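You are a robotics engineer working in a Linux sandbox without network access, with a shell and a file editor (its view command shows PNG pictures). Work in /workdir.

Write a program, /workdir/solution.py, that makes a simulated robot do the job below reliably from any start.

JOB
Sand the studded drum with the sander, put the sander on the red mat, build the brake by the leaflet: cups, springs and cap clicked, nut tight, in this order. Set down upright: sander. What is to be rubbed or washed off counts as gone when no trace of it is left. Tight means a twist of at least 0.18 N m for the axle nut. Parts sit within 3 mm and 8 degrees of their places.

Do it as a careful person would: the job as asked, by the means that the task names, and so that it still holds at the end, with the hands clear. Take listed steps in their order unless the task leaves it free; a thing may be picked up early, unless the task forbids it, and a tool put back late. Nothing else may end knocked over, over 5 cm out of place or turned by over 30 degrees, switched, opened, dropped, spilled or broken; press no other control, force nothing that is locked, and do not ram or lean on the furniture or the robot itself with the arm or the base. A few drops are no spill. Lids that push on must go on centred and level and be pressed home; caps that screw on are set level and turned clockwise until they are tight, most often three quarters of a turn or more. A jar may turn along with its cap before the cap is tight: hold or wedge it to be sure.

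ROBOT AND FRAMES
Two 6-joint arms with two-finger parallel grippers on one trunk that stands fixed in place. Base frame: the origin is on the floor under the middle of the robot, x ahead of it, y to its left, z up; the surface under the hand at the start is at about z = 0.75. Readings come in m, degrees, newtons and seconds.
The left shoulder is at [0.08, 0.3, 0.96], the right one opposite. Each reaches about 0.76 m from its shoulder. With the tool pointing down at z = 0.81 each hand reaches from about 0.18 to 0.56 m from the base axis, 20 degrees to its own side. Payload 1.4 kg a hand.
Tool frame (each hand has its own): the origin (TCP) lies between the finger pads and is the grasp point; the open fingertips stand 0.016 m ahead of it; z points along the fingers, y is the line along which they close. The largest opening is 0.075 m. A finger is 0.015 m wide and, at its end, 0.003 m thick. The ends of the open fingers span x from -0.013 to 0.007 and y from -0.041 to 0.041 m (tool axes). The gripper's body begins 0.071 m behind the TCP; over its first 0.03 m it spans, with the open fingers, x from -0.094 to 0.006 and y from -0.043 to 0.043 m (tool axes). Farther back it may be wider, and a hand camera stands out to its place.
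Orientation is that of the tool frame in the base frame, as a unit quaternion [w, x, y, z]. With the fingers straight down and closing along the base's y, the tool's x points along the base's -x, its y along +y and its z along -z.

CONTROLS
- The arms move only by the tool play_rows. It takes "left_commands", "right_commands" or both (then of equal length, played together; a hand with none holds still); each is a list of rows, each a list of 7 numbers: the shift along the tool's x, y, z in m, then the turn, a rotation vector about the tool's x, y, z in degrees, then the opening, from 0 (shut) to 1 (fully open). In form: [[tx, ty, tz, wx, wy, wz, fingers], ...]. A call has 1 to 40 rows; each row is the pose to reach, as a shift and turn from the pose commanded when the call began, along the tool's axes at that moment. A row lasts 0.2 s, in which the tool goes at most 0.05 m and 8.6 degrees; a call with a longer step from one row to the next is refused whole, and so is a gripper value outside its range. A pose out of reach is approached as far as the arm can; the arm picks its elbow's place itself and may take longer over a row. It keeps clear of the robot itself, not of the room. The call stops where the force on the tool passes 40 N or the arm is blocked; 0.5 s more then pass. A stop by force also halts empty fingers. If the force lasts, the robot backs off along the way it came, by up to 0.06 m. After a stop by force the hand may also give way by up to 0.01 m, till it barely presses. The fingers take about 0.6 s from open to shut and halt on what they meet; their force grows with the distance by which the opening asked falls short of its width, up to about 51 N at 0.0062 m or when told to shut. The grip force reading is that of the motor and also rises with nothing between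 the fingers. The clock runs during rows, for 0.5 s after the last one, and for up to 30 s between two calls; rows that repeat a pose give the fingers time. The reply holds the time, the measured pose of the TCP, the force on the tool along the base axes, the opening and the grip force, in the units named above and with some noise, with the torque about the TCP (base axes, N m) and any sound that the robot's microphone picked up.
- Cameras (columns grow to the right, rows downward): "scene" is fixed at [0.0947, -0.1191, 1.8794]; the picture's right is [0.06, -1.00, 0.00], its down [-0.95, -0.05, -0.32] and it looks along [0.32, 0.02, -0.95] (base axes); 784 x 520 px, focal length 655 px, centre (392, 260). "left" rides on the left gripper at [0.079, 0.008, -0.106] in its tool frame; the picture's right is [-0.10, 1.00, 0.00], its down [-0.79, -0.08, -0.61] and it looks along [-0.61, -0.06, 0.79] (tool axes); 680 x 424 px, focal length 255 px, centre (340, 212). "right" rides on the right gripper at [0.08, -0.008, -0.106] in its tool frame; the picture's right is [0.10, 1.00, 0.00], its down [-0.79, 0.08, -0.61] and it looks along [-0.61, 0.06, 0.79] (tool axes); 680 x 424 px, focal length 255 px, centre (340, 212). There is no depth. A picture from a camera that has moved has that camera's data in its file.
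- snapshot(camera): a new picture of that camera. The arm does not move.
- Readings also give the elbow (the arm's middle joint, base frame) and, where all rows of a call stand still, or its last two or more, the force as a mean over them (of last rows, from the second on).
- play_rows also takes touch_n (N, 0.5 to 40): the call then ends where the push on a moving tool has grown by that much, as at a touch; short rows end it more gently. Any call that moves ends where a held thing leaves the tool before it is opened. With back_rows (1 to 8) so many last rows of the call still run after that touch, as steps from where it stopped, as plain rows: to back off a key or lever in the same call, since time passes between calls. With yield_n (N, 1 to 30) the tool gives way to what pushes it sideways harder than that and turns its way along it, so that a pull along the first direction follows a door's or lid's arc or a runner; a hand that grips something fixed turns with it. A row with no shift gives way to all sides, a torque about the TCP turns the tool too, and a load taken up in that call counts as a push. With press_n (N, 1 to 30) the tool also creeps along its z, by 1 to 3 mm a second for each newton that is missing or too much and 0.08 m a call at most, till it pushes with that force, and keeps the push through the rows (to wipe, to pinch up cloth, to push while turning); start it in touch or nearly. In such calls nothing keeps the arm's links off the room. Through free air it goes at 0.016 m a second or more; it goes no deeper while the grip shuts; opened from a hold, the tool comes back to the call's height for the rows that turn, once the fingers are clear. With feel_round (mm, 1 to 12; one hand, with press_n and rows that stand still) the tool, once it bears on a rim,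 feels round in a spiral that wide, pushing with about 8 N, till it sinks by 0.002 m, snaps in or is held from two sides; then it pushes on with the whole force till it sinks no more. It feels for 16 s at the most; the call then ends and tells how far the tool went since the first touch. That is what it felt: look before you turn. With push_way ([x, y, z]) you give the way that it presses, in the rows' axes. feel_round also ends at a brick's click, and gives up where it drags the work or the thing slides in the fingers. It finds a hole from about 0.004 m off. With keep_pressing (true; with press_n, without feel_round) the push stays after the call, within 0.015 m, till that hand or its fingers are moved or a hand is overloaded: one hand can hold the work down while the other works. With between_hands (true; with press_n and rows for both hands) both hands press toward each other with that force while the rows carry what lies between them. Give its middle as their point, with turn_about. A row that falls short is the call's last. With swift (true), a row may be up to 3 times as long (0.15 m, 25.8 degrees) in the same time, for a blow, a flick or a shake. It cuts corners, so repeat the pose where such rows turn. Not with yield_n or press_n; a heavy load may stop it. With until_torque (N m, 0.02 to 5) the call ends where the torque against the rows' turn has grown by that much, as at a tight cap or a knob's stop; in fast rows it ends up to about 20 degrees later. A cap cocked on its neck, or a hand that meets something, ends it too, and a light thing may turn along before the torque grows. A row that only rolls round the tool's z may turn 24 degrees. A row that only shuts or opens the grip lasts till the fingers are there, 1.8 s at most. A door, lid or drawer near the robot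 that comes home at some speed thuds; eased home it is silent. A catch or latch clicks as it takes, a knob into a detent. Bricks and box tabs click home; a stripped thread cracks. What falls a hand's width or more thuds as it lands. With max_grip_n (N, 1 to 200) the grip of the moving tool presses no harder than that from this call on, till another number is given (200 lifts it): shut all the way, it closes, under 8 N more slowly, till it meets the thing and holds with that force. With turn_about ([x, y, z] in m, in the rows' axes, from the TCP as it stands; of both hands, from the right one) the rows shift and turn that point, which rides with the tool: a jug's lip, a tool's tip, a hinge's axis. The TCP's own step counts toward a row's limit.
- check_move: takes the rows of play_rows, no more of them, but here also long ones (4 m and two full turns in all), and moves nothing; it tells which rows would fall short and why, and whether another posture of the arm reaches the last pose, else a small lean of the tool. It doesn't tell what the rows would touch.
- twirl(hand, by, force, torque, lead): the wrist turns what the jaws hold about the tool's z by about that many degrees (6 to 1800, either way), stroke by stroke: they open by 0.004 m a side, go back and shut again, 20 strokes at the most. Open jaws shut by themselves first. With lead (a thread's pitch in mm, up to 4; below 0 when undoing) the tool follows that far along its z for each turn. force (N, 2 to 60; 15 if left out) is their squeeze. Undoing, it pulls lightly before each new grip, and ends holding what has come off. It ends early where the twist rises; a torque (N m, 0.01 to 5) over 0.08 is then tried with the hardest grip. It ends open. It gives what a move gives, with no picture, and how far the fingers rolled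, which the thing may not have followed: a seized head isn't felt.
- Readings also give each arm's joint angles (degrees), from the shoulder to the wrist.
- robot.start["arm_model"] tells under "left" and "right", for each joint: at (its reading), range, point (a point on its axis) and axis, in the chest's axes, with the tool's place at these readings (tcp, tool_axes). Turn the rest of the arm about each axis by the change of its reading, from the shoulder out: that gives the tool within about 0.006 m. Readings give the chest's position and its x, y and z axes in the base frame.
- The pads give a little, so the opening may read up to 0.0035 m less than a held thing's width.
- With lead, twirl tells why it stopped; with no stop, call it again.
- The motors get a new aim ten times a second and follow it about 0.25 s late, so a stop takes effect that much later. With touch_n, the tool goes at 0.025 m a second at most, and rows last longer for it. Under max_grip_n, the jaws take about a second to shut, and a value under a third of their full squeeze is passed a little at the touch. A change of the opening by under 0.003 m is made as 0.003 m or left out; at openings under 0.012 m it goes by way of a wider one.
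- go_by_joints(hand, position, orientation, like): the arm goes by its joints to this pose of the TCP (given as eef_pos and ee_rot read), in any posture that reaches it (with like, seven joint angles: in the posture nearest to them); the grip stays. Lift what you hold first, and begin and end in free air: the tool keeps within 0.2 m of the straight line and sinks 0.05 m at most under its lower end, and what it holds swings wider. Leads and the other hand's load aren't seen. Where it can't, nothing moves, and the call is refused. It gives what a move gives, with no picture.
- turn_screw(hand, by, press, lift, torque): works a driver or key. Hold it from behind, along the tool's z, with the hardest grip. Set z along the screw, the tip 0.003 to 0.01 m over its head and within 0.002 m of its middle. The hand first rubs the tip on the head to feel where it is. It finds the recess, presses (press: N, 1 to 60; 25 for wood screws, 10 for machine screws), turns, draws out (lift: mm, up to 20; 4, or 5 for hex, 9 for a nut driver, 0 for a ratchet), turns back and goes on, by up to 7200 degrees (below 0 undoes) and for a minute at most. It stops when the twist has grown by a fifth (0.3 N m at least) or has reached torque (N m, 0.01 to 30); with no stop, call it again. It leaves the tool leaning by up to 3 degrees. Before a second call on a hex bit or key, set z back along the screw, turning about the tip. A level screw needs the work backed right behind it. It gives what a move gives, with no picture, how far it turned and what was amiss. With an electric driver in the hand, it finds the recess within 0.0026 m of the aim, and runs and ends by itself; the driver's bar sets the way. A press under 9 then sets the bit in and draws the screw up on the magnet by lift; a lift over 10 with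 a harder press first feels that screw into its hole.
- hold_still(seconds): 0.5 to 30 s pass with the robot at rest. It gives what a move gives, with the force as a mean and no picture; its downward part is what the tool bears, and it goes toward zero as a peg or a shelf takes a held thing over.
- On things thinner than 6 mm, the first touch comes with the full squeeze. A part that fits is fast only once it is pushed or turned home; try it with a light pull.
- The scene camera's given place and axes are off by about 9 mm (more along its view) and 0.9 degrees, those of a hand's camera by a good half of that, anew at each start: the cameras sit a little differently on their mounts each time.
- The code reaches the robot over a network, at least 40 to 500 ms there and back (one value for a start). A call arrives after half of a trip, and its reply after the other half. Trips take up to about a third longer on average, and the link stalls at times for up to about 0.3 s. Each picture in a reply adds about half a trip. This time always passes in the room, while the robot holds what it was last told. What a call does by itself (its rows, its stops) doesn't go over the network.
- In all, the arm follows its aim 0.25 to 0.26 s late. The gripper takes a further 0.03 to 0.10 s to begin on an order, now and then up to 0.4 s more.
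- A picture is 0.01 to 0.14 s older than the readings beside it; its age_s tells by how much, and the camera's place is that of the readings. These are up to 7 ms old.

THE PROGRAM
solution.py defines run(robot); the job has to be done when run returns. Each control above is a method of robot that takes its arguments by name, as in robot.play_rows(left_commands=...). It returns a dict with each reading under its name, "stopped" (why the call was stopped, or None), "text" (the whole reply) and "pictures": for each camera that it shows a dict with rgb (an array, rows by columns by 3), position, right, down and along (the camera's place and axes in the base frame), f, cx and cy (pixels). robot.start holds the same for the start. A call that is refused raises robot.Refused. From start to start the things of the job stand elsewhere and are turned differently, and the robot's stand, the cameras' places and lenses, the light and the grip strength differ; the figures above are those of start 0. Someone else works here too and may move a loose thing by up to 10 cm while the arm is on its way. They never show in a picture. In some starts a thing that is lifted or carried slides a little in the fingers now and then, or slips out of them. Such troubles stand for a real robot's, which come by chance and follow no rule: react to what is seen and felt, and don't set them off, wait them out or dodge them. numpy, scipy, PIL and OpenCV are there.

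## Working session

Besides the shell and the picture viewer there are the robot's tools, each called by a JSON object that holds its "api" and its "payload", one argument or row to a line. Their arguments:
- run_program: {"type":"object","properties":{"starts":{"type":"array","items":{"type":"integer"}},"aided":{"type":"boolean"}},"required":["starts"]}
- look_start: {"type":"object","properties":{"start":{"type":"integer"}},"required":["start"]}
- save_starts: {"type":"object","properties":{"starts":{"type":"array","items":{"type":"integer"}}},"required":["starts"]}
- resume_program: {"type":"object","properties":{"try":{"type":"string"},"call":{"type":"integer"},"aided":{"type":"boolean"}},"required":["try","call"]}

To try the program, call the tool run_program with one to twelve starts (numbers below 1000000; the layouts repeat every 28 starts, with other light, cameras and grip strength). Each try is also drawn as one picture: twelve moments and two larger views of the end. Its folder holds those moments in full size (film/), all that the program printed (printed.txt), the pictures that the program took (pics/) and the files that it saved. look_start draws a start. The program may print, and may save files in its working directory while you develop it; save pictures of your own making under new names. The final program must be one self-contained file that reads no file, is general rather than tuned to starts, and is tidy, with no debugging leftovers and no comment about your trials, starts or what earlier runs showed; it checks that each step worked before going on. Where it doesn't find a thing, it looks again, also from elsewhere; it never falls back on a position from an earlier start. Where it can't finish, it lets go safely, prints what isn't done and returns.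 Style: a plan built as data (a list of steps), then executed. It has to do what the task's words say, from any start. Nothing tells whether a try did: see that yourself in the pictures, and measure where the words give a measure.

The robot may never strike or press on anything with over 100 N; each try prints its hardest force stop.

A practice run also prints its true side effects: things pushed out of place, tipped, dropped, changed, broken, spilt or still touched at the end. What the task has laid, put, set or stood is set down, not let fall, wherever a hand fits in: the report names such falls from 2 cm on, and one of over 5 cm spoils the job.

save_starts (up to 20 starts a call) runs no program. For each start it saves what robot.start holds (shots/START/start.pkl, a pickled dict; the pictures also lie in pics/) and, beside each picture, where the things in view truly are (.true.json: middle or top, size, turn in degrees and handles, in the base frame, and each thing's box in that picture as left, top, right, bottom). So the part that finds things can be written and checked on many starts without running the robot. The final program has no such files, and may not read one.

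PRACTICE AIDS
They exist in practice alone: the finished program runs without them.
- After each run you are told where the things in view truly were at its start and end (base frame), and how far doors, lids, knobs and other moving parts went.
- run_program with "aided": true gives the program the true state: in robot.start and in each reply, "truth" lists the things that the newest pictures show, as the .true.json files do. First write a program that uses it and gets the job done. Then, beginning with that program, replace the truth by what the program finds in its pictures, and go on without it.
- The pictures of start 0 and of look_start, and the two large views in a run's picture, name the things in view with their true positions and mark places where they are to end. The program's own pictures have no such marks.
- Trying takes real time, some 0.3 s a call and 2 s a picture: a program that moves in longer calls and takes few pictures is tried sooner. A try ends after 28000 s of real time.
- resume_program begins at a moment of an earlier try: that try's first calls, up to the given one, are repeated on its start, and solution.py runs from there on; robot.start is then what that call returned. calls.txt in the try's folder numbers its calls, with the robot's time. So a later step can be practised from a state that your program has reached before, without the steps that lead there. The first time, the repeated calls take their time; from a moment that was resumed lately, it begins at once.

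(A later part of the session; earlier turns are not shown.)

```bash
cd /workdir; cat src/m_sand.py src/n_drum.py; cat src/p_find.py
```

```text
# ---------------------------------------------------------------------------------------------
# Sanding: the drum's cone is rubbed eighth by eighth, with the pad as flat as the arm allows.
# ---------------------------------------------------------------------------------------------

CONE_MIDDLE = np.insert(CONE.mean(0), 1, 0)
CONE_DOWN = unit(np.insert(CONE[0] - CONE[1], 1, 0))
CONE_NORMAL = np.cross(CONE_DOWN, [0, 1, 0])
EIGHTHS = 22.5 + 45 * np.arange(8)
PAD = np.c_[box(-30, 30, -16, 16), np.zeros(4)]
RUB_FORCE, RUB_DRAG, STROKES = 7.0, 0.25, 18
RUBBED = np.array([1.5, 1.5, 0, 0, 0, 1.5])   # how far the drum may shift under a rub
RUSTY, SANDING_REACH = 0.27, 525.0


def rubbing(drum, attitudes, angle, lift=0.0):
    """Poses of the sander, in some attitudes, whose pad touches the middle of the cone at an angle."""
    place = drum.pose @ rz(angle)
    normal, corners = place[:3, :3] @ CONE_NORMAL, apply(attitudes, PAD)
    heights = corners @ normal
    heights -= heights.min(-1, keepdims=True)
    weights = np.exp(-heights / 2)
    weights /= weights.sum(-1, keepdims=True)
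    contact = (weights[..., None] * (corners - heights[..., None] * normal)).sum(-2)
    poses = attitudes.copy()
    poses[..., :3, 3] = apply(place, CONE_MIDDLE) + lift * normal - contact
    return poses


def rubbing_attitude(cell, hand, drum, angle, tried):
    """The attitude of the held sander, unlike some that were tried, in which its pad lies flattest on the cone at an angle."""
    room, grasp = cell.room(hand), inv(hand.held.pose) @ hand.pose
    pitch, swing, roll = np.mgrid[0:66:6, -40:41:10, -90:91:15].reshape(3, -1)
    attitudes = rz(heading(drum.pose[:3, 3] - shoulder(hand.side))) @ ry(180 - pitch) @ rx(swing) @ rz(roll) @ inv(grasp)
    attitudes[:, :3, 3] = 0
    tools = np.stack([rubbing(drum, attitudes, angle + aside, lift) @ grasp for aside, lift in ((-16, 7), (16, 7), (0, 25))], 1)
    slants = np.degrees(np.arccos(attitudes[:, :3, 2] @ (drum.pose @ rz(angle))[:3, :3] @ CONE_NORMAL))
    costs = strain(room.joints(tools)).max(1) + slants / 25
    for attitude in tried:
        costs += 2 * np.exp(-np.square(attitudes - attitude).sum((1, 2)) / 0.5)
    for k in np.argsort(costs)[:400]:
        if costs[k] < np.inf and room.free(tools[k], hand.opening).min() > 2.5:
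            LOG("rub", angle, slants[k], pitch[k], swing[k], roll[k])
            return attitudes[k]
    raise Failed("a part of the drum is out of the sander's reach")


def rub(cell, hand, drum, angle, tried):
    sander, attitude = hand.held, rubbing_attitude(cell, hand, drum, angle, tried)
    tried.append(attitude)

    def at(aside, lift=0.0):
        return tool_for(hand, rubbing(drum, attitude, angle + aside, lift))

    cell.travel(hand, at(0, 25))
    if not cell.look(hand, [drum, sander], 12):
        cell.travel(hand, next_view(outlooks(cell, hand, apply(drum.pose, DRUM.middle))))
        if not cell.look(hand, [drum], 24):
            raise Lost(drum)
        cell.travel(hand, at(0, 25))
    place, aims = (drum.pose @ rz(angle))[:3, :3], hand.lead(hand.line(at(0, 2), 8))
    hand.bears = apply(inv(hand.pose) @ sander.pose, [0, 0, 0])
    for stroke, aside in itertools.product(range(STROKES), (-5, 4, 13, 14)):
        way = (-1) ** stroke
        hand.push = RUB_FORCE * place @ (np.array([0, way * RUB_DRAG, 0]) - CONE_NORMAL)
        aims += hand.lead([hand.joints_for(at(way * aside))])
    hand.push = np.zeros(3)
    trouble = hand.play(aims + hand.lead([hand.joints_for(at(0, lift)) for lift in (0, 10, 25)]))
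    LOG("rubbed", trouble, TT(drum))
    drum.loosen(RUBBED)
    hand.sync()


def rusty_ones(cell, hand, drum, angles):
    """Those of some eighths of the cone that are more orange than the drum's bare top."""
    slant = CONE_MIDDLE + np.outer([-7, -3, 1, 5], CONE_DOWN)
    patches = apply(rz(np.add.outer(angles, np.linspace(-15, 15, 9))), slant).reshape(len(angles), -1, 3)
    normals, tints = apply(rz(angles), [CONE_NORMAL]), np.ma.masked_all((len(angles), 1))
    views = [outlooks(cell, hand, apply(drum.pose, patch.mean(0)), drum.pose[:3, :3] @ unit(normal[0] + UP))
             for patch, normal in zip(patches, normals)]
    for _ in range(12):
        outward = apply(drum.pose, patches[:, 0]) @ unit(drum.pose[:3, 3] - shoulder(hand.side))
        cell.travel(hand, next_view(views[np.lexsort([-outward, tints.count(1)])[0]]))
        picture = hand.snapshot()
        if not cell.look(hand, [drum], 20, picture):
            raise Lost(drum)
        eye = inv(hand.eye)
        faces = np.concatenate([hand.body, *(apply(sight.frame(cell.belief.mean)[0], sight.shape.faces)
                                             for sight in [*hand.sights, hand.held.sight, drum.sight])])

        def orange(points):
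            seen = apply(eye @ drum.pose, points.reshape(-1, 3))
            red, _, blue = picture.sample(picture.project(seen)[None])[0].T
            shown = picture.shows(seen) & ~hidden(seen, apply(eye, faces), 4)
            return np.ma.array(np.log((red + 5) / (blue + 5)), mask=~shown).reshape(points.shape[:-1])

        tint = orange(patches) - np.ma.median(orange(np.c_[ring(41, 40), np.full(40, DRUM_TOP)]))
        tint[(unit(inv(eye @ drum.pose)[:3, 3] - patches) * normals).sum(-1) < 0.25] = np.ma.masked
        tints = np.ma.hstack([tints, tint])
        LOG("tint", (np.ma.median(tint, 1) * 100).filled(-99).astype(int).tolist(), tint.count(1).tolist())
        if tints.count(1).min() >= 24:
            return angles[np.ma.median(tints, 1) > RUSTY]
    raise Failed("a part of the drum cannot be seen")


# ---------------------------------------------------------------------------------------------
# The drum is too heavy for one hand. It is slid to where both reach it and carried by two studs.
# ---------------------------------------------------------------------------------------------

STUD_GRASPS = np.array([rz(45) @ shift(STUD) @ rz(180 + skew) @ pinch(68.5, pitch, 12)
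                        for skew in (0, -10, 10, -20, 20) for pitch in (53, 57, 61, 66)])   # else the hands come too near each other
STUD_COSTS = np.repeat([0, 0.05, 0.05, 0.2, 0.2], 4)
BOTH_GRASPS = spins(2)[:, None] @ STUD_GRASPS
CARRY_HEIGHT, DRUM_RADIUS, BORE_FOOT, STUD_GRIP = SPINDLE_TOP + 16, 94.0, 41.0, 76.0
MOVABLE = (NUT, BEARING, CAP)
PAYLOAD, TRIM_RANGE = 13.7, np.array([10, 10, 0, 4, 4, 0])


def carry_plan(cell, drum, places, costs):
    """The best of some places to lift the drum from, with each hand's grasp and the pose to seat it in."""
    rooms = [cell.room(hand, [drum]) for hand in cell.hands]
    seats = cell.plate.pose @ shift(z=DRUM_FOOT) @ spins(36)

    def strains(poses):
        high = poses.copy()
        high[:, 2, 3] = CARRY_HEIGHT
        return np.stack([strain(room.joints(np.stack([poses, high])[:, :, None] @ grasps)).max(0) + STUD_COSTS
                         for room, grasps in zip(rooms, BOTH_GRASPS)], 1)

    picks, ends = strains(places), strains(seats)
    bounds, checked = costs + picks.min(2).sum(1), np.zeros(len(places), bool)
    while bounds.min() < np.inf:
        k = bounds.argmin()
        for room, grasps, own in zip(rooms, BOTH_GRASPS, picks[k]) if not checked[k] else ():
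            tools = places[k] @ grasps
            gaps = np.minimum(room.free(tools, 20), room.free(backed(tools, 45), 20))
            own += np.where(gaps > 6, np.clip(1 - gaps / 20, 0, 1), np.inf)
        both = picks[k] + ends
        turned = np.abs(wrap(angle_of(*seats[:, :2, 0].T) - heading(places[k, :3, 0]))) / 200
        totals = both.min(2).sum(1) + turned
        if checked[k]:
            LOG("carry plan", bounds[k], apply(inv(cell.plate.pose), places[k, :3, 3]), heading(places[k, :3, 0]), both[totals.argmin()].argmin(1), totals.argmin() * 10)
            return places[k], BOTH_GRASPS[[0, 1], both[totals.argmin()].argmin(1)], seats[totals.argmin()]
        bounds[k], checked[k] = costs[k] + totals.min(), True
    return None


def path_gaps(drum, goals, points):
    """How near some points come to the drum on its straight way to each of some spots."""
    ways, points = goals - drum.pose[:2, 3], points - drum.pose[:2, 3]
    shares = np.clip(ways @ points.T / np.maximum(np.square(ways).sum(1, keepdims=True), 1), 0, 1)
    return np.linalg.norm(points - shares[..., None] * ways[:, None], axis=2).min(1) - DRUM_RADIUS


def in_the_way(cell, drum, goals):
    return {thing: path_gaps(drum, goals, apply(thing.pose, thing.kind.points[::len(thing.kind.points) // 400 + 1])[:, :2])
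            for thing in cell.things if thing is not drum and not thing.holder}


def lifting_place(cell, drum):
    """Where to slide the drum to; small things that lie in the way count against a spot."""
    spots = apply(cell.plate.pose, np.mgrid[-170:41:15, -260:-99:15, 0:1].reshape(3, -1).T)[:, :2]
    costs = np.linalg.norm(spots - drum.pose[:2, 3], axis=1) / 400
    for thing, gaps in in_the_way(cell, drum, spots).items():
        costs += np.where(gaps > min(10, gaps.max() - 2), np.clip(1 - gaps / 25, 0, 1) / 2, 1.5 if thing.kind in MOVABLE else np.inf)
    spots, costs = spots[costs < np.inf], costs[costs < np.inf]
    turns = np.arange(-45, 315, 10)
    places = np.array([shift(*spot) @ rz(heading(drum.pose[:3, 0]) + turns) for spot in spots]).reshape(-1, 4, 4)
    plan = carry_plan(cell, drum, places, np.add.outer(costs, np.abs(wrap(turns, 90)) / 90).ravel())
    if plan is None:
        raise Failed("there is no place where both hands can lift the drum")
    return plan[0] @ rz(-90 * round(heading((inv(drum.pose) @ plan[0])[:3, 0]) / 90))


def slide_drum(cell, drum, goal):
    """Draws the drum along the bench by its hub."""
    pairs = [(hand, grasp) for hand in cell.hands for grasp in DRUM.grasps]
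    holds = Holds({hand: cell.room(hand, [drum]) for hand in cell.hands}, pairs, np.stack([drum.pose, goal])[:, None] @ DRUM.turns,
                  DRUM.spare, [grasp.cost for _, grasp in pairs])
    for turned, pair in zip(*np.unravel_index(holds.costs.sum(0).argsort(None)[:80], holds.costs.shape[1:])):
        hand, grasp = pairs[pair]
        if holds.costs[:, turned, pair].sum() < np.inf and holds.rooms[hand].free(holds.places[:, turned] @ grasp.pose, 70).min() > 6:
            break
    else:
        raise Failed("no hand can slide the drum")
    goal = goal @ DRUM.turns[turned]
    grip(cell, drum, Leg(hand, grasp, drum.pose @ DRUM.turns[turned], goal, True))
    force, hand.bears = 6.0, GRIP_POINT
    for _ in range(40):
        before, rest = drum.pose, pose_step(inv(drum.pose) @ goal) * [1, 1, 0, 0, 0, 1]
        distance = np.linalg.norm(rest[:2])
        LOG("slide", force, rest, hand.force, TT(drum))
        if distance < 6 and abs(rest[5]) < 5:
            break
        level = shift(*before[:2, 3]) @ rz(heading(before[:3, 0]))
        hand.push = force * level[:3, :3] @ rest[:3] / max(distance, 8)
        step = step_pose(np.r_[rest[:3] * min(1, 15 / distance), 0, 0, np.clip(rest[5], -10, 10)])
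        if hand.jump(hand.lead([hand.joints_for(tool_for(hand, level @ step))])[0]):
            break
        moved = np.linalg.norm(pose_step(inv(before) @ drum.pose))
        force = min(force + np.clip((8 - moved) / 5, -1, 1), 13)
    hand.push = np.zeros(3)
    hand.jump(hand.joints.copy())
    let_go(hand, DRUM.spare)
    drum.put(shift(*drum.pose[:2, 3]) @ rz(heading(drum.pose[:3, 0])), RESTING)
    cell.back_off(hand, 50)
    if not cell.look(hand, [drum], 16):
        raise Lost(drum)


class Yoke:
    """Both hands as one holder of the drum."""

    def __init__(self, cell, drum):
        self.cell, self.drum, self.hands, self.trim = cell, drum, cell.hands, np.zeros(6)
        self.place, self.holds = drum.pose, [inv(drum.pose) @ hand.pose for hand in cell.hands]

    def frame(self, x):
        poses, motions = zip(*(hand.frame(x) for hand in self.hands))
        points = [apply(pose, GRIP_POINT) for pose in poses]
        moves = [motion[:3].T + np.cross(np.radians(motion[3:].T), point) for motion, point in zip(motions, points)]
        middle, span = (points[0] + points[1]) / 2, points[0] - points[1]
        axis, up = unit(span), unit(np.cross(span, poses[1][:3, 1] - poses[0][:3, 1]))
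        pose = shift(*middle)
        pose[:3, :3] = np.c_[axis, np.cross(up, axis), up]
        spin = (np.degrees(np.cross(span, moves[0] - moves[1])) / (span @ span)
                + np.outer(axis @ (motions[0][3:] + motions[1][3:]), axis) / 2)
        return pose, np.c_[(moves[0] + moves[1]) / 2 - np.cross(np.radians(spin), middle), spin].T

    def step(self, goal, calm=True):
        """The hands, in turn, take the aims that bring the drum to a pose; calm: it is left to come to rest."""
        middle = shift(*apply(goal, [0, 0, STUD_GRIP]))
        command, motion = middle @ step_pose(self.trim) @ inv(middle) @ goal, adjoint(goal) @ -pose_step(inv(goal) @ self.drum.pose)
        for hand, hold in zip(self.hands, self.holds):
            way = np.linalg.solve(screws(hand.side, link_poses(hand.side, hand.joints)), motion)
            target = hand.joints_for(command @ hold, np.inf).clip(JOINT_RANGE[0] + 1, JOINT_RANGE[1] - 1)
            hand.ahead = np.clip(0.4 * hand.ahead + 2 * way, -FRICTION, FRICTION)
            trouble = hand.jump(target + hand.ahead - hand.burden(target) / STIFFNESS)
            self.cell.other(hand).read(hand.reply)
            if trouble or hand.opening < STUD_WIDTH / 2:
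                raise Lost(self.drum)
        if calm:
            reply = self.cell.robot.hold_still(seconds=0.5)
            for hand in self.hands:
                hand.read(reply)
        LOG("y", *[p.round(1) for p in [pose_step(inv(self.cell.plate.pose) @ x) for x in (goal, self.drum.pose)]], *[(round(float(h.weight), 1), h.force.round().astype(int).tolist(), int(h.joints[2])) for h in self.hands], TT(self.drum))

    def learn(self, goal, gain=0.5):
        """Corrects the hands' shares of the weight, and the trim, by how far the drum hangs from a pose."""
        middle, pose = shift(*apply(goal, [0, 0, STUD_GRIP])), self.drum.pose
        miss = pose_step(inv(middle) @ goal @ inv(pose) @ middle)
        self.trim = np.clip(self.trim + gain * miss * [1, 1, 0, 1, 1, 0], -TRIM_RANGE, TRIM_RANGE)
        for hand, hold in zip(self.hands, self.holds):
            low = apply(goal @ hold, GRIP_POINT)[2] - apply(pose @ hold, GRIP_POINT)[2]
            hand.weight = min(hand.weight + np.clip(0.08 * gain * low, -1.5, 1.5), PAYLOAD)

    def go(self, goal, pace=25.0):
        start = self.drum.pose
        count = int(np.ceil(row_count(start, goal, pace)))
        for k in range(1, count + 1):
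            pose = between(start, goal, k / count)
            self.step(pose, k == count)
            self.learn(pose, 0.25)

    def settle(self, goal, tolerance, tries):
        """Tolerances: sideways at the drum's bore, in height, and of its tilt. Tells whether they were met."""
        for attempt in range(tries + 1):
            miss = pose_step(inv(goal @ shift(z=BORE_FOOT)) @ self.drum.pose @ shift(z=BORE_FOOT))
< truncated lines 270-278 >
...lf.hands, self.cell.watcher:
            self.cell.look(camera, [self.drum])

    def bear(self, weights):
        """Takes up the drum's weight, or gives it over to what is under the drum."""
        pose = self.drum.pose
        for weight in weights:
            for hand in self.hands:
                hand.weight, hand.push = weight, np.zeros(3)
            self.step(pose, False)


class Lowering(Insertion):
    """The insertion of the drum, which hangs in the yoke."""

    taps, capture = 45, 1.8

    def at(self, height, aside=(0, 0)):
        return self.cell.plate.pose @ shift(*aside, height) @ self.goal

    def look(self):
        self.hand.look()

    def hover(self, height, aside, tolerance, tries):
        self.hand.settle(self.at(height, aside), (*tolerance, 1.0), tries)

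    def approach(self):
        yoke, top = self.hand, CARRY_HEIGHT - DRUM_FOOT
        yoke.go(shift(z=CARRY_HEIGHT - self.thing.pose[2, 3]) @ self.thing.pose)
        yoke.settle(shift(z=CARRY_HEIGHT - self.thing.pose[2, 3]) @ self.thing.pose, (10, 6, 3), 4)
        yoke.go(self.at(top))
        for height, tolerance in ((top, 5), (top - 42, 3), (self.seat.entry + 18, 1.5)):
            yoke.go(self.at(height))
            self.look()
            self.hover(height, (0, 0), (tolerance, 4), 6)
        return np.eye(2) / 3

    def tap(self, aside, look):
        """Once the drum has met the spacer, it is rubbed about on it."""
        if self.off[2] > self.seat.entry + 3:
            return super().tap(aside, look)
        for _ in range(2):
            self.hand.learn(self.at(self.off[2], aside))
            while not self.well_in and self.sink(aside, step=5) > 1.5:
                pass

    def went_in(self):
        return self.well_in

    def rise(self, height, aside):
        for hand in self.cell.hands:
            hand.push = np.zeros(3)
        self.hand.step(self.at(height, aside))

    def sink(self, aside, force=3.0, step=8.0):
        before = self.off[2]
        for hand in self.cell.hands:
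            hand.push = -(force - 2) / 2 * UP
        self.hand.step(self.at(max(before - step, -2), aside))
        return before - self.off[2]

    def withdraw(self):
        """Takes the drum back to where it stood."""
        yoke = self.hand
        self.rise(self.off[2], self.off[:2])
        for pose in (self.at(CARRY_HEIGHT - DRUM_FOOT), shift(z=CARRY_HEIGHT) @ yoke.place, shift(z=15) @ yoke.place):
            yoke.go(pose)
        yoke.go(shift(z=-2) @ yoke.place, 6)
        yoke.bear((7, 3, 0))


def take_drum(cell, drum, place, grasps):
    drum.base = drum.base @ inv(drum.pose) @ place
    for hand, grasp in zip(cell.hands, grasps):
        cell.travel(hand, backed(drum.pose @ grasp, 45), 40)
        if not cell.look(hand, [drum], 24):
            raise Lost(drum)
        hand.go(backed(drum.pose @ grasp, 30), 12, STUD_WIDTH + 10)
        cell.look(hand, [drum])
        beside = drum.pose @ shift(*4 * unit(apply(grasp, GRIP_POINT)[:2])) @ grasp   # clear of the hub
        hand.settle(backed(beside, 24), GRIP_POINT, (1.5, 3), 4)
        hand.go(beside, 6)
        if hand.settle(drum.pose @ grasp, GRIP_POINT, (1.5, 1.2)) > 4:
            raise Lost(drum)
        hand.play([hand.aim], 0)
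        LOG("stud", pose_step(inv(drum.pose @ grasp) @ hand.pose), hand.opening)
        hand.stays, hand.bears = True, GRIP_POINT
        if not -5 < hand.opening - STUD_WIDTH < 3:
            raise Lost(drum)
    yoke = Yoke(cell, drum)
    cell.hands[0].read(cell.hands[1].reply)
    drum.put(inv(yoke.frame(cell.belief.mean)[0]) @ drum.pose, [1, 1, 1, 0.5, 1, 1], yoke)
    yoke.look()
    return yoke


def leave_drum(cell, drum, pose, holder, sigma):
    """The hands let go of the studs and draw back."""
    hands = [hand for hand in cell.hands if hand.stays]
    for hand in hands:
        hand.weight, hand.push, hand.stays = 0.0, np.zeros(3), False
        hand.jump(hand.joints.copy())
    for hand in hands:
        hand.play([hand.aim], STUD_WIDTH + 10)
    drum.put(pose, sigma, holder)
    for hand in hands:
        cell.back_off(hand, 45)


# ---------------------------------------------------------------------------------------------
# Finding: a kind's paint is sought all over the bench, and the best places are tried by its edges.
# ---------------------------------------------------------------------------------------------

CELL_SIZE, PROBES = 3.0, 80


@functools.cache
def probes(kind, lie):
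    """For each paint: points of a lying thing that have it, and points just round the thing."""
    points = apply(lying(kind, lie), kind.points)
    low, high = points[:, :2].min(0) - 12, points[:, :2].max(0) + 12
    plan = np.mgrid[low[0]:high[0]:1.5, low[1]:high[1]:1.5].reshape(2, -1).T
    distances, nearest = cKDTree(points[:, :2]).query(plan)
    around = np.c_[plan, points[nearest, 2]][(distances > 6) & (distances < 8)]
    ends = np.abs(kind.points[:, 0]) > kind.waist
    parts = {kind.paint: points[~ends], "dark": points[ends]} if ends.any() else {kind.paint: points}
    return {paint: [group[np.linspace(0, len(group) - 1, PROBES).astype(int)] for group in (part, around)]
            for paint, part in parts.items()}


def lying(kind, lie):
    """A thing's pose with its middle over the origin; lie 0 is on the bench, 1 on a fixture."""
    return shift(*-apply(kind.lies[lie], kind.middle)[:2]) @ kind.lies[lie]


class View:
    """A picture from a known place. doubt: about that place, in degrees."""

    def __init__(self, picture, eye, hiders, doubt=0.5):
        self.picture, self.eye, self.hiders, self.doubt = picture, eye, hiders, doubt

    def uncovered(self, faces):
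        """Which pixels are clear of some triangles."""
        faces, covered = apply(inv(self.eye), faces), np.zeros(self.picture.rgb.shape[:2], np.uint8)
        for corners in self.picture.project(faces[(faces[..., 2] > 5).all(1)]).clip(-9000, 9000).astype(np.int32):
            cv2.fillConvexPoly(covered, corners, 1)
        return cv2.dilate(covered, np.ones((5, 5), np.uint8)) == 0


class Search:
    """Looks for things within a box on the bench, given in some frame, in some views."""

    doubt = np.array([10, 10, 0.3, 0.05, 0.05, 8])   # about a place that the paint shows

    def __init__(self, frame, area, views, known=()):
        self.grid, self.size = frame @ shift(*area[0]), ((area[2] - area[0]) / CELL_SIZE).astype(int)
        self.views, self.faces = [], [NO_FACES]
        for view in views:
            view.open = view.uncovered(view.hiders)
            view.weights = self.weights(view).astype(np.float32)
            weights = view.weights * self.chart(view, view.open, 0)
            if weights.sum() > 300:
                colours = np.log(view.picture.smooth + 8)
                view.colours = colours - np.median(self.chart(view, colours, 0)[weights > 0.2 * weights.max()], 0)
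                self.views.append(view)
        self.fixtures, self.taken = np.zeros((2, *self.size), np.uint8)
        for thing in known:
            self.note(thing.kind, thing.pose)

    def note(self, kind, pose):
        """Takes a known thing into account."""
        faces, fixture = apply(pose, kind.shape.faces), kind in FIXTURES
        for corners in (apply(inv(self.grid), faces[faces[..., 2].min(1) < 50])[..., 1::-1] / CELL_SIZE).round():
            cv2.fillConvexPoly(self.fixtures if fixture else self.taken, corners.astype(np.int32), 1)
        if not fixture:
            self.faces.append(faces)
            for view in self.views:
                view.open &= view.uncovered(faces)

    def berths(self, kind):
        """The ways in which a thing may rest: its lie, the height of its floor, and where it can do so."""
        roomy = ndimage.distance_transform_edt(1 - self.taken) * CELL_SIZE > min(np.ptp(kind.points[:, :2], axis=0).min() / 2, 10)
        return [(lie, 0, roomy & (self.fixtures == lie)) for lie in range(len(kind.lies))]

    def spots(self, view, height):
        """Maps (row, column, 1) of the grid at a height to the camera's frame."""
        return (inv(view.eye) @ self.grid @ shift(z=height))[:3, [0, 1, 3]] * [CELL_SIZE, CELL_SIZE, 1]

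    def chart(self, view, image, height):
        lens = np.r_[np.c_[view.picture.focal * np.eye(2), view.picture.centre], [UP]]
        return cv2.warpPerspective(image.astype(np.float32), (lens @ self.spots(view, height))[:, [1, 0, 2]],
                                   tuple(self.size[::-1]), flags=cv2.INTER_LINEAR | cv2.WARP_INVERSE_MAP)

    def weights(self, view):
        """How sharply a view shows each place: pixels to the mm, up to 1."""
        depth = np.tensordot(self.spots(view, 0)[2], [*np.indices(self.size), np.ones(self.size)], 1)
        return np.where(depth > 50, view.picture.focal * np.sqrt(view.eye[2, 3] / depth.clip(50) ** 3), 0).clip(0, 1)

    def candidates(self, kind, count):
        """The poses at which the paint best fills the thing and stays out of what is round it."""
        reach = np.linalg.norm(kind.points[:, :2] - kind.middle[:2], axis=1).max()
        margin = int((reach + 16) / CELL_SIZE) + 2

        @functools.cache
        def likeness(paint, view):
            mixes = [view.colours @ np.float32(PAINTS[name]) for name in paint.split()]
            return np.dstack([np.maximum.reduce(mixes).clip(0, 1) * view.open, view.open])

        @functools.cache
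        def layer(paint, level):
            sums = sum(self.chart(view, likeness(paint, view), 6 * level) * view.weights[..., None] for view in self.views)
            patches = cv2.morphologyEx(sums[..., 0] / (sums[..., 1] + 0.15), cv2.MORPH_TOPHAT, np.ones((2 * margin - 7,) * 2))
            return np.pad(patches, margin)

        def mean(paint, points):
            cells = np.round(points / [CELL_SIZE, CELL_SIZE, 6] + [margin, margin, 0]).astype(int)
            return sum(layer(paint, level)[i:i + self.size[0], j:j + self.size[1]] for i, j, level in cells) / len(cells)

        def score(lie, pose):
            parts = [mean(paint, apply(pose, inside)) - mean(paint, apply(pose, around))
                     for paint, (inside, around) in probes(kind, lie).items()]
            return np.clip(parts, 0, None).prod(0) ** (1 / len(parts))

        tries = [(lie, shift(z=floor) @ rz(yaw), where)
                 for lie, floor, where in self.berths(kind) for yaw in yaws_to_try(kind, kind.lies[lie])]
        scores = np.array([score(lie, pose) * where for lie, pose, where in tries], np.float32)
        found = []
        for _ in range(count):
            k, i, j = np.unravel_index(scores.argmax(), scores.shape)
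            lie, pose, _ = tries[k]
            found.append((float(scores[k, i, j]), self.grid @ shift(i * CELL_SIZE, j * CELL_SIZE) @ pose @ lying(kind, lie)))
            alike = [other[:3, 0] @ pose[:3, 0] > 0.8 for _, other, _ in tries]
            near = int(reach / CELL_SIZE / 2) + 3
            scores[alike, max(i - near, 0):i + near + 1, max(j - near, 0):j + near + 1] = -1
        return found

    def clearest(self, kind, pose, count):
        points = apply(pose, kind.points[::len(kind.points) // 60])
        merits = []
        for view in self.views:
            seen = apply(inv(view.eye), points)
            shown = view.picture.shows(seen) & (view.picture.sample(view.picture.project(seen)[None], np.uint8(view.open))[0] > 0)
            merits.append(shown.mean() ** 2 * view.picture.focal / np.linalg.norm(seen.mean(0)))
        return [self.views[k] for k in np.argsort(merits)[::-1][:count] if merits[k] > 0.2 * max(merits)]

    def tried(self, kind, pose):
        """A pose made exact by the edges in the clearest views, and the share of the edges that were met."""
        belief, met, count = Belief(), 0.0, 10
        thing, astray = Thing(belief, kind, pose, self.doubt), min(np.ptp(kind.points[:, :2], axis=0).max() / 10, 15)
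        for view in self.clearest(kind, pose, 3):
            belief.reset(view, [2, 2, 2] + [view.doubt] * 3)
            camera = functools.partial(belief.stepped, key=view, pose=view.eye, pivot=view.eye)
            reach, astray = view.picture.focal * (view.doubt / 40 + astray / np.linalg.norm((view.eye - pose)[:3, 3])), 0
            fit = belief.fit(view.picture, camera, [thing.sight], np.concatenate([view.hiders, *self.faces]), round(reach))
            belief.accept(fit)
            if kind is SPRING:
                unroll(thing, view.picture, camera(belief.mean)[0], thing.pose, np.concatenate([view.hiders, *self.faces]))
            met, count = met + fit.scores[0] * fit.counts[0] * np.exp(-fit.surprise ** 2 / 100), count + fit.counts[0]
        return met / count, thing.pose

    def find(self, kinds, count=4):
        """The best find of one of some kinds, as its merit, kind and pose."""
        finds = [(paint, kind, pose) for kind in kinds for paint, pose in self.candidates(kind, count * kind.faint)]
        best = max(paint for paint, _, _ in finds)
        tries = [(paint + 0.2 * (kind.faint - 1), kind, *self.tried(kind, pose @ nearby))
                 for paint, kind, pose in finds if paint >= 0.6 * best / kind.faint for nearby in kind.nearby]
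        paint, kind, edges, pose = max(tries, key=lambda found: found[0] + 2 * found[2])
        self.last = sorted([(round(t[0], 2), round(float(t[2]), 2)) for t in tries], key=lambda t: -t[0] - 2 * t[1])[:3]
        return paint + 2 * edges, kind, pose


class Rummage(Search):
    """Looks for a thing that may have come down askew and on top of others."""

    doubt = np.array([10, 10, 4, 8, 8, 8])

    def __init__(self, spot, views, known, name):
        super().__init__(shift(*spot[:2]), box(-120, 120, -120, 120), views, [thing for thing in known if thing.kind.name == name])
        self.faces += [apply(thing.pose, thing.kind.shape.faces) for thing in known]
        spindle = np.concatenate([NO_FACES] + [apply(thing.pose, SPINDLE.faces) for thing in known if thing.kind is PLATE])
        for view in self.views:
            view.open &= view.uncovered(spindle)
        points = np.concatenate([apply(inv(self.grid) @ thing.pose, thing.kind.points) for thing in known])
        self.tops = np.zeros(self.size + 2)
        np.maximum.at(self.tops, tuple(np.clip(points[:, :2] / CELL_SIZE + 1.5, 0, self.size + 1).astype(int).T), points[:, 2])
        self.tops = self.tops[1:-1, 1:-1]

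    def berths(self, kind):
        highest = ndimage.maximum_filter(self.tops, int(np.ptp(kind.points, axis=0).max() / CELL_SIZE))
        lowest = ndimage.minimum_filter(self.tops, 5)
        return [(0, floor, (highest > floor - 4) & (lowest < floor + 8)) for floor in np.arange(0, min(highest.max(), 140) + 4, 6)]


def yaws_to_try(kind, lie):
    if len(kind.turns) > 6 or kind in (PLATE, DRUM):
        return [0]
    if kind is LEAFLET:
        return np.arange(-66, 67, 6)   # it faces the robot
    return np.arange(0, 360 / (len(kind.turns) if lean(lie) < 1 else 1), 15)
```

```bash
cd /workdir; cat src/q_survey.py src/o_nut.py; cat src/f_parts.py
```

```text
# ---------------------------------------------------------------------------------------------
# The survey: the plate is found, the hands are measured against it, and then all else is sought.
# ---------------------------------------------------------------------------------------------

SIGHT_LINE = unit([-0.25, 0.0, 1.0])   # from a hand's camera, clear of the fingers
AHEAD, WORK_AREA = box(200, 1000, -500, 600), box(-320, 360, -500, 520)
SURVEY_SPOTS = ((-170, 320), (30, 300), (220, 300), (100, 110), (-170, 110), (-160, -110), (40, -240), (-160, -340))
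WANTED = (DRUM, MAT, SANDER, RIGHT_SHOE, LEFT_SHOE, CAP, BEARING, BEARING, SPACER, WASHER, SPRING, SPRING, NUT, CUP, CUP, CYLINDER)
JUST_FOUND, ASTRAY = np.array([[6, 6, 0.3, 0.05, 0.05, 3], [5, 5, 4, 7, 7, 7]])
LEAST_MERITS = (1.6, 1.55, 1.45, 1.3)   # of a find, round by round


def outlooks(cell, hand, point, facing=None):
    """Ever new poses from which a hand's camera has a point in clear view, rather from where it is facing; each with its cost."""
    yaw, pitch, swing, distance = np.mgrid[-45:46:15, -15:56:10, -20:21:20, 170:531:30].reshape(4, -1)
    poses = rz(heading(point - shoulder(hand.side)) + yaw) @ ry(180 - pitch) @ rx(swing)
    poses[:, :3, 3] = point - apply(poses, [hand.mount[:3, 3]])[:, 0] - distance[:, None] * (poses[:, :3, :3] @ SIGHT_LINE)
    room = cell.room(hand)
    joints = room.joints(poses)
    costs = strain(joints) + np.abs(distance - 230) / 50 + np.abs(pitch - 10) / 40 + np.where(poses[:, 2, 3] > 135, 0, np.inf)
    if facing is not None:
        costs += np.degrees(np.arccos(-poses[:, :3, :3] @ SIGHT_LINE @ facing)) / 6
    near = point + unit(apply(poses, [hand.mount[:3, 3]])[:, 0] - point)[:, None] * np.arange(45, 130, 12)[:, None]
    costs[costs < np.inf] += 3 * (1 - room.gap(near[costs < np.inf]) / 20)   # for what stands in the line of sight
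    while costs.min() < np.inf:
        k = costs.argmin()
        if room.free(poses[k:k + 1], FULL_OPENING)[0] >= WAY_MARGIN:
            yield costs[k], poses[k]
            costs += 4 * np.exp(-np.nansum(np.square(joints - joints[k]), axis=1) / 30 ** 2)
        costs[k] = np.inf


def next_view(outlook):
    for _, pose in outlook:
        return pose
    raise Failed("there is no clear view")


def view_from(cell, camera, doubt=0.5):
    picture = camera.snapshot()
    if cell.plate:
        cell.look(camera, cell.marks, 0, picture)
    held = [apply(hand.held.pose, hand.held.kind.shape.faces) for hand in cell.hands if hand.held]
    return View(picture, camera.eye, np.concatenate([cell.hiders(camera), camera.fingers, *held]), doubt)


def views_of(cell, spots, ranks):
    """Views of some spots on the bench, from the outlooks of some ranks of the better hand, and a view of it all."""
    shots, views = [], []
    for spot, rank in itertools.product(spots, ranks):
        options = [(*option, hand) for hand in cell.hands for option in itertools.islice(outlooks(cell, hand, spot), rank, rank + 1)]
        shots += sorted(options, key=lambda option: option[0])[:1]
    for _, pose, hand in sorted(shots, key=lambda shot: (shot[2].parked, shot[2].side)):
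        with contextlib.suppress(NoWay):
            cell.travel(hand, pose, None if hand.held else FULL_OPENING)
            views.append(view_from(cell, hand))
    cell.park_all()
    return views + [view_from(cell, cell.watcher)]


def seek(cell, wanted, spots):
    """Finds a thing for each of some kinds: first at some spots, then all over the bench and from other sides."""
    wanted, views = list(wanted), []
    for attempt, least in enumerate(LEAST_MERITS):
        views += views_of(cell, spots, [attempt])
        search, spots = Search(cell.plate.pose, WORK_AREA, views, cell.things), []
        for kind in list(wanted):
            merit, like, pose = search.find(SHOES if kind in SHOES else [kind], 4 + attempt)
            pose = pose @ rz(0 if like is kind else 180)
            LOG("seek", attempt, kind.name, f"{merit:.2f}", apply(inv(cell.plate.pose), pose[:3, 3]), search.last)
            if merit > least:
                search.note(kind, pose)
                cell.add(kind, pose, doubt_of(kind))
                wanted.remove(kind)
            else:
                spots += [apply(pose, kind.middle)] if kind is not LEAFLET else survey_spots(cell)[4:6]
        if not wanted:
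            return
        if attempt and LEAFLET not in wanted:
            spots += survey_spots(cell)
    raise Failed(f"the {wanted[0].name} is nowhere to be seen")


def doubt_of(kind):
    """About a thing that has just been found where it lies flat."""
    return JUST_FOUND + (kind is SPRING or kind in TIPPED) * np.array([0, 0, 0.3, 3, 3, 0])


def find_again(cell, thing):
    """Finds a thing that has been moved or has fallen; it may lie on its side, or on top of others."""
    place, name = apply(thing.pose, thing.kind.middle) * [1, 1, 0], thing.kind.name
    on_plate = np.linalg.norm((place - cell.plate.pose[:3, 3])[:2]) < 100
    kinds = [kind for kind in dict.fromkeys(WANTED + TIPPED) if kind.name == name]
    others = [other for other in cell.things if other is not thing]
    thing.put(shift(*place) @ lying(thing.kind, 0), JUST_FOUND)
    views, spots = views_of(cell, [place + SHOE_WEB * on_plate * UP], [0, 1]), []
    for attempt, least in enumerate(LEAST_MERITS):
        if attempt:
            views += views_of(cell, spots, [attempt + 1])
        merit, kind, pose = Search(cell.plate.pose, WORK_AREA, views, others).find(kinds, 4 + attempt)
        doubt, middle = doubt_of(kind), apply(pose, kind.middle)
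        LOG("again", attempt, name, kind in TIPPED, f"{merit:.2f}", middle)
        spots = [middle] + survey_spots(cell) * (attempt == 1)
        if thing.kind not in (DRUM, MAT) and (merit < least or cell.room(cell.hands[0], [thing]).gap(apply(pose, kind.points)) < 10):
            perched = Rummage(place if merit < least else middle, views, others, name).find(kinds, 4 + attempt)
            LOG("perched", perched[1] in TIPPED, f"{perched[0]:.2f}", pose_step(perched[2]))
            spots += [apply(perched[2], kind.middle)]
            if perched[0] > merit + 0.08:
                (merit, kind, pose), doubt = perched, ASTRAY
        if merit > least:
            thing.kind = kind
            return thing.put(pose, doubt)
    raise Hopeless(f"the {name} is nowhere to be seen")


def survey_spots(cell):
    return [apply(cell.plate.pose, [*spot, 0]) for spot in SURVEY_SPOTS]


def find_fingers(cell, hand):
    """The fingers in a hand's picture show where its camera sits."""
    belief, picture = cell.belief, hand.snapshot()
    ways = np.eye(len(belief.mean))[belief.blocks[hand.side, "mount"]][:3]
    fits = [belief.fit(picture, hand.camera, hand.sights, hand.body, 0, (8, *SPREADS), step @ ways)
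            for step in itertools.product((-6, 0, 6), (-6, 0, 6), (-12, 0, 12))]
    belief.accept(max(fits, key=lambda fit: sum(fit.scores) - fit.surprise / 30))


def find_plate(cell):
    """Finds the plate with cameras that are not yet measured."""
    views = [view_from(cell, cell.watcher, 1.0)]
    for hand in cell.hands:
        hand.forget()
        find_fingers(cell, hand)
        hand.go(shift(z=max(185 - hand.pose[2, 3], 0)) @ hand.pose @ ry(-15))
        hand.sync()
    for yaw in (-15, 10, -40):
        for hand in cell.hands:
            side = SIDES[hand.side]
            cell.move(hand, tool_pose([330, side * 200, 235], side * yaw, 15))
            views.append(view_from(cell, hand, 4.0))
            cell.park(hand)
        views.append(view_from(cell, cell.watcher, 1.0))
        search = Search(np.eye(4), AHEAD, views)
        merit, _, pose = search.find([PLATE], 8)
        LOG("plate", merit, pose_step(pose), search.last)
        if merit > 1.1:
            return cell.add(PLATE, shift(*pose[:2, 3]), [15, 15, 0.7, 0.01, 0.01, 6])
    raise Failed("the backing plate is nowhere to be seen")


def turn_plate(cell, hand, picture):
    """Turns the plate's pose to where its pins fit a picture best."""
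    base = shift(*cell.plate.base[:2, 3])

    def merit(yaw):
        cell.plate.base = base @ rz(yaw)
        return cell.belief.fit(picture, hand.camera, [cell.plate.sight], hand.solid, 60, (12, 8, *SPREADS)).scores[0]

    cell.plate.base = base @ rz(max(range(-60, 61, 10), key=merit))


def measure_hand(cell, hand, first):
    """Looks at the plate from several sides, which shows the arm's and the camera's errors."""
    good = 0
    for _, pose in itertools.islice(outlooks(cell, hand, apply(cell.plate.pose, [0, 0, 60])), 12):
        with contextlib.suppress(NoWay):
            cell.travel(hand, pose)
            picture = hand.snapshot()
            if first and not good:
                turn_plate(cell, hand, picture)
            good += cell.look(hand, [cell.plate], 60 if good < 3 else 10, picture, 0.53, (12, 8, *SPREADS))
        if good == 5:
            hand.measured = True
            return
    raise Failed(f"the {hand.side} hand cannot make out the backing plate")


def nearer_hand(cell, thing):
    return min(cell.hands, key=lambda hand: distance_from(hand, thing))


def tell_shoes_apart(cell):
    """The shoes are mirror images with much the same outline; a close look at each shows which is which."""
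    shoes = [cell.the(kind) for kind in SHOES]
    views = views_of(cell, [apply(shoe.pose, shoe.kind.middle) for shoe in shoes], [0])
    search = Search(cell.plate.pose, WORK_AREA, views, [thing for thing in cell.things if thing not in shoes])
    ways = [[(*search.tried(kind, shoe.pose @ rz(0 if kind is shoe.kind else 180)), kind) for shoe, kind in zip(shoes, kinds)]
            for kinds in (SHOES, SHOES[::-1])]
    LOG("shoes", [[round(float(f[0]), 2) for f in way] for way in ways])
    for shoe, (_, pose, kind) in zip(shoes, max(ways, key=lambda way: way[0][0] + way[1][0])):
        shoe.kind = kind
        shoe.put(pose, JUST_FOUND)


def survey(cell):
    cell.things, cell.plate, cell.lost = [], None, set()
    cell.plate = find_plate(cell)
    nearer = nearer_hand(cell, cell.plate)
    measure_hand(cell, nearer, True)
    measure_hand(cell, cell.other(nearer), False)
    cell.park_all()
    cell.look(cell.watcher, [cell.plate], 24)
    for kind, pose in FIXTURES.items():
        cell.add(kind, cell.plate.pose @ pose, RESTING)
    seek(cell, [LEAFLET], apply(cell.plate.pose, [(30, 120, 60), (30, -120, 60)]))
    seek(cell, WANTED, survey_spots(cell))
    tell_shoes_apart(cell)


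# ---------------------------------------------------------------------------------------------
# The nut is run down in strokes: the leaning hand swings round the spindle like a spanner.
# ---------------------------------------------------------------------------------------------

NUT_START, NUT_SEAT, SPANNER_FLOOR, SPANNER_OPENING, STROKE = 151.0, 142.0, 145.5, 36.0, 60.0
SNUG, TIGHT = 0.09, 0.25   # N m, beyond what it takes to run the nut down


def spanner_plan(cell, nut):
    """The hand that turns the nut, and its pose on the plate at the start of a stroke."""
    yaws, plans = np.arange(0, 360, 5), []
    for hand, pitch in itertools.product(cell.hands, PITCHES):
        room, poses = cell.room(hand, [nut]), rz(yaws) @ pinch(SPANNER_FLOOR, pitch)
        tools = cell.plate.pose @ poses
        costs = np.maximum(strain(room.joints(tools)), strain(room.joints(shift(z=10) @ tools)))
        reached = costs < np.inf
        costs[reached] += np.where(room.arm_gap(tools[reached], room.joints(tools[reached])) > 8, 0, np.inf)
        worst = np.max([np.roll(costs, k) for k in range(-1, int(STROKE / 5) + 2)], 0)
        plans.append((worst.min(), hand, poses[worst.argmin()]))
    cost, hand, start = min(plans, key=lambda plan: plan[0])
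    if cost == np.inf:
        raise Failed("no hand can turn the nut")
    LOG("spanner", cost, hand.side, lean(start), heading(start[:3, 2]))
    return hand, start


def tighten(cell, nut):
    hand, start = spanner_plan(cell, nut)

    def at(angle):
        return cell.plate.pose @ rz(-angle) @ start

    def angle_at(pose):
        return wrap(heading(at(0)[:3, 1]) - heading(pose[:3, 1]))

    def swing(last, pace, rest=0, **options):
        angles = np.linspace(angle_at(hand.pose), last, int(abs(last - angle_at(hand.pose)) / pace) + 2)
        return hand.follow([hand.joints_for(at(angle)) for angle in [*angles[1:], *[last] * rest]], **options)

    def twist():
        return hand.torque[2] - (np.median(running) if len(running) > 4 else 0.1)

    running, snug, firm = [], False, 0
    cell.travel(hand, cell.room(hand).clear_of(at(0), 25), SPANNER_OPENING)
    for stroke in range(50):
        if stroke % 6 == 0:
            nut.loosen([0, 0, 1.5, 0, 0, 4])
            cell.look(hand, [*cell.marks, nut])
        if stroke == 0:
            hand.go(at(0), 8)
        first = (angle_at(nut.pose) + 5) % STROKE - 5
        swing(first, ROW_TURN)
        hand.settle(at(first), GRIP_POINT, (2.5, 3), 2)
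        hand.play([hand.aim], 0)
        if not -4 < hand.opening - NUT.grasps[0].width < 4:
            raise Failed("the nut is not in the hand")
        before = angle_at(hand.pose)
        while angle_at(hand.pose) < STROKE - 6:
            last = angle_at(hand.pose)
            stopped = swing(min(last + 11, STROKE) if snug else STROKE, 6, 4 if snug else 1, until_torque=0.6)
            LOG("turn", stroke, hand.opening, angle_at(hand.pose), hand.torque[2] * 10, twist() * 10, (stopped or "")[:60], (inv(cell.plate.pose) @ nut.pose)[2, 3])
            snug = snug or bool(stopped) or twist() > SNUG
            firm += twist() > TIGHT or angle_at(hand.pose) < last + 1
            tight = firm >= 2 or twist() > 1.7 * TIGHT
            if tight:
                break
            hand.sync()
        running += [hand.torque[2]] * (not snug)
        nut.base = nut.base @ rz(before - angle_at(hand.pose))
        let_go(hand, SPANNER_OPENING - hand.opening)
        if tight:
            break
    cell.back_off(hand, 30)
    nut.loosen([0, 0, 1.5, 0, 0, 4])
    cell.look(hand, [*cell.marks, nut])
    if not tight or (inv(cell.plate.pose) @ nut.pose)[2, 3] > NUT_SEAT + 2.5:
        raise Failed("the nut is not tight")
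# ---------------------------------------------------------------------------------------------
# The things of the job. The plate's x points from the anchor pins to the cylinder's pocket.
# ---------------------------------------------------------------------------------------------

DECK, COLLAR_TOP, SHOULDER_TOP, SPINDLE_TOP = 45.3, 70.5, 137.9, 156.4
ANCHOR, HOLD_DOWN, SPRING_HOLE, POCKET = (-55.2, 16.1), (0.1, 56.45), (37.0, 43.3), 56.0
ANCHOR_TOP, HOLD_DOWN_TOP, SHOE_WEB, DRUM_FOOT = 66.4, 68.7, 59.3, 42.7

SPINDLE = lathe([(0, DECK, 0), (14, DECK, 1), (14, COLLAR_TOP, 1), (9.93, COLLAR_TOP, 0), (9.93, SHOULDER_TOP - 1, 1),
                 (8.93, SHOULDER_TOP, 1), (6.6, SHOULDER_TOP, 0), (6.6, SPINDLE_TOP - 1.5, 1), (5.1, SPINDLE_TOP, 1),
                 (0, SPINDLE_TOP, 0)], GREY)
PLATE_SHAPE = joined(
    lathe([(0, 36.3, 0), (100.45, 36.3, 1), (100.45, 45.3, 1), (97.55, 45.3, 3), (97.55, 38.2, 0), (71.8, 38.2, 0),
           (71.8, DECK, 0), (0, DECK, 0)], OLIVE, 96, 3),
    SPINDLE,
    *(pin(4.92, DECK, ANCHOR_TOP, 2, GREY).placed(shift(ANCHOR[0], s * ANCHOR[1])) for s in (1, -1)),
    *(pin(2.24, DECK, HOLD_DOWN_TOP, 1, GREY).placed(shift(HOLD_DOWN[0], s * HOLD_DOWN[1])) for s in (1, -1)),
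    unmatched(prism(box(-75, 75, -75, 75), 0, 11, RED)))

BARREL_HEIGHT = 16.0
CYLINDER_BOOT = lathe([(0, 13.1, 0), (9.45, 13.1, 0), (9.45, 16.55, 1), (6.95, 18.95, 1), (0, 18.95, 0)], BLACK)
CYLINDER_SHAPE = joined(
    joined(lathe([(0, -13.1, 0), (9.8, -13.1, 2), (10.85, -12.1, 1), (10.85, 12.1, 1), (9.8, 13.1, 2), (0, 13.1, 0)], STEEL),
           CYLINDER_BOOT, CYLINDER_BOOT.placed(rx(180))).placed(shift(z=BARREL_HEIGHT) @ ry(90)),
    prism(box(-11.75, 11.75, -9.6, 9.6), 0, 10.1, STEEL, marks=(1, 2)))

# The right shoe about the plate's axis, with z = 0 in the middle of its web; the left one is the same turned over.
SHOE_SHAPE = joined(
    prism(np.r_[arc(66, 207.3, 333.7, 24), [(64.1, -20.3), (48.5, -20.3)], arc(45.3, 324.5, 215, 16),
                arc(10.4, 23.4, 203.9, 5, (-55, -15.7))], -1.4, 1.4, BLACK, [ring(5.37, 20, (-55, -15.7))], (1, 1), 1.5),
    prism(np.r_[arc(68.5, 207.3, 333.7, 24), arc(66, 333.7, 207.3, 24)], -14, 14, BLACK, marks=(1, 1)),
    prism(np.r_[arc(71.9, 211.8, 329.5, 24), arc(68.5, 329.5, 211.8, 24)], -13.5, 13.5, CREAM, marks=(1, 3))
).placed(shift(-0.07, -0.88) @ rz(-0.49))

CUP_SHAPE = lathe([(2.75, 0, 0), (8.5, 0, 0), (8.5, 1.8, 1), (6.3, 1.8, 0), (6.3, 10.2, 0), (8.5, 10.2, 0), (8.5, 12, 3),
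                   (2.75, 12, 3), (2.75, 0, 0)], BRASS, 48, 1.5)

# The spring about its coil's middle, hooks down.
SPRING_HOOK = rod((24, 0, 0.2), (42.6, 0, -5.05), 1.3, RED) + rod((42.6, 0, -5.05), (43.3, 0, -13), 1.3, RED)
SPRING_COIL = lathe([(0, -24, 0), (5.1, -24, 1), (5.1, 24, 1), (0, 24, 0)], RED).placed(ry(90))
SPRING_SHAPE = joined(SPRING_COIL, SPRING_HOOK, SPRING_HOOK.placed(rz(180)))
HOOK_LINE = np.array([(s * 43, 0, z) for s in (1, -1) for z in np.linspace(-5.5, -12, 5)])

BEARING_SHAPE = lathe([(10.1, 0, 0), (21, 0, 0), (21, 12, 3), (18.45, 12, 3), (18.45, 11.4, 0), (13.15, 11.4, 0),
                       (13.15, 12, 3), (10.1, 12, 3), (10.1, 0, 0)], STEEL)
SPACER_SHAPE = lathe([(10.3, 0, 0), (13.35, 0, 1), (13.35, 44, 2), (10.3, 44, 3), (10.3, 0, 0)], BLACK)
WASHER_SHAPE = lathe([(7.4, 0, 0), (16, 0, 0), (16, 3, 3), (7.4, 3, 3), (7.4, 0, 0)], STEEL)
NUT_SHAPE = prism(ring(12.6, 6), 0, 12, BRASS, [ring(7.2, 24)], (1, 3), 1.5)
CAP_SHAPE = lathe([(0, 0, 0), (29.5, 0, 0), (29.5, 7.3, 3), (24.85, 7.3, 0), (24.85, 25.4, 3), (20.5, 30, 1), (0, 30, 0)], STEEL)

CONE = np.array([(74.85, 45.1), (48.5, 66.8)])
DRUM_TOP, HUB_WIDTH = 68.8, 54.2
STUD, STUD_WIDTH, STUD_ANGLES = 38.0, 9.7, (45, 135, 225, 315)
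DRUM_SHAPE = joined(
    unmatched(lathe([(0, 0, 0), (94, 0, 0), (94, 12, 0), (89, 44, 0), (*CONE[0], 0), (*CONE[1], 0), (0, 60, 0)], STEEL)),
    lathe([(*CONE[1], 0), (46.5, DRUM_TOP, 0), (HUB_WIDTH / 2, DRUM_TOP, 0), (HUB_WIDTH / 2, 95.2, 2), (21, 95.2, 2), (21, 84.2, 0),
           (14.7, 84.2, 2), (14.7, 60, 0), (0, 60, 0)], STEEL),
    *(pin(STUD_WIDTH / 2, DRUM_TOP, 87.4, 1.5, GOLD).placed(rz(angle) @ shift(STUD)) for angle in STUD_ANGLES))

SANDER_SHAPE = (prism(box(-30, 30, -16, 16), 0, 15.1, BLACK, marks=(1, 1))
                + prism(box(-28.5, 28.5, -14, 14), 15.1, 36, YELLOW, marks=(2, 1)))
MAT_SHAPE = prism(box(-48, 48, -36, 36), 0, 5, RED, marks=(1, 1), spacing=3)

RACK_SHAPE = joined(prism(box(-45, 45, -16, 16), 0, 10.7, CREAM),
                    *(prism(box(x - 2, x + 2, -16, 16), 10.7, 14, CREAM, marks=(0, 2)) for x in (-38, -22, 22, 38)))
STAND_SHAPE = lathe([(0, 0, 0), (30, 0, 0), (30, 3, 0), (11, 3, 0), (11, 12, 0), (0, 12, 0)], CREAM)
LEAFLET_SHAPE = (prism([(-96, 0), (-94, 0), (55, 265), (53, 265)], -210, 210, WHITE, marks=(1, 1), spacing=6)
                 + unmatched(prism([(-90, 0), (96, 0), (45, 170)], -205, 205, WHITE))).placed(rx(90))
```

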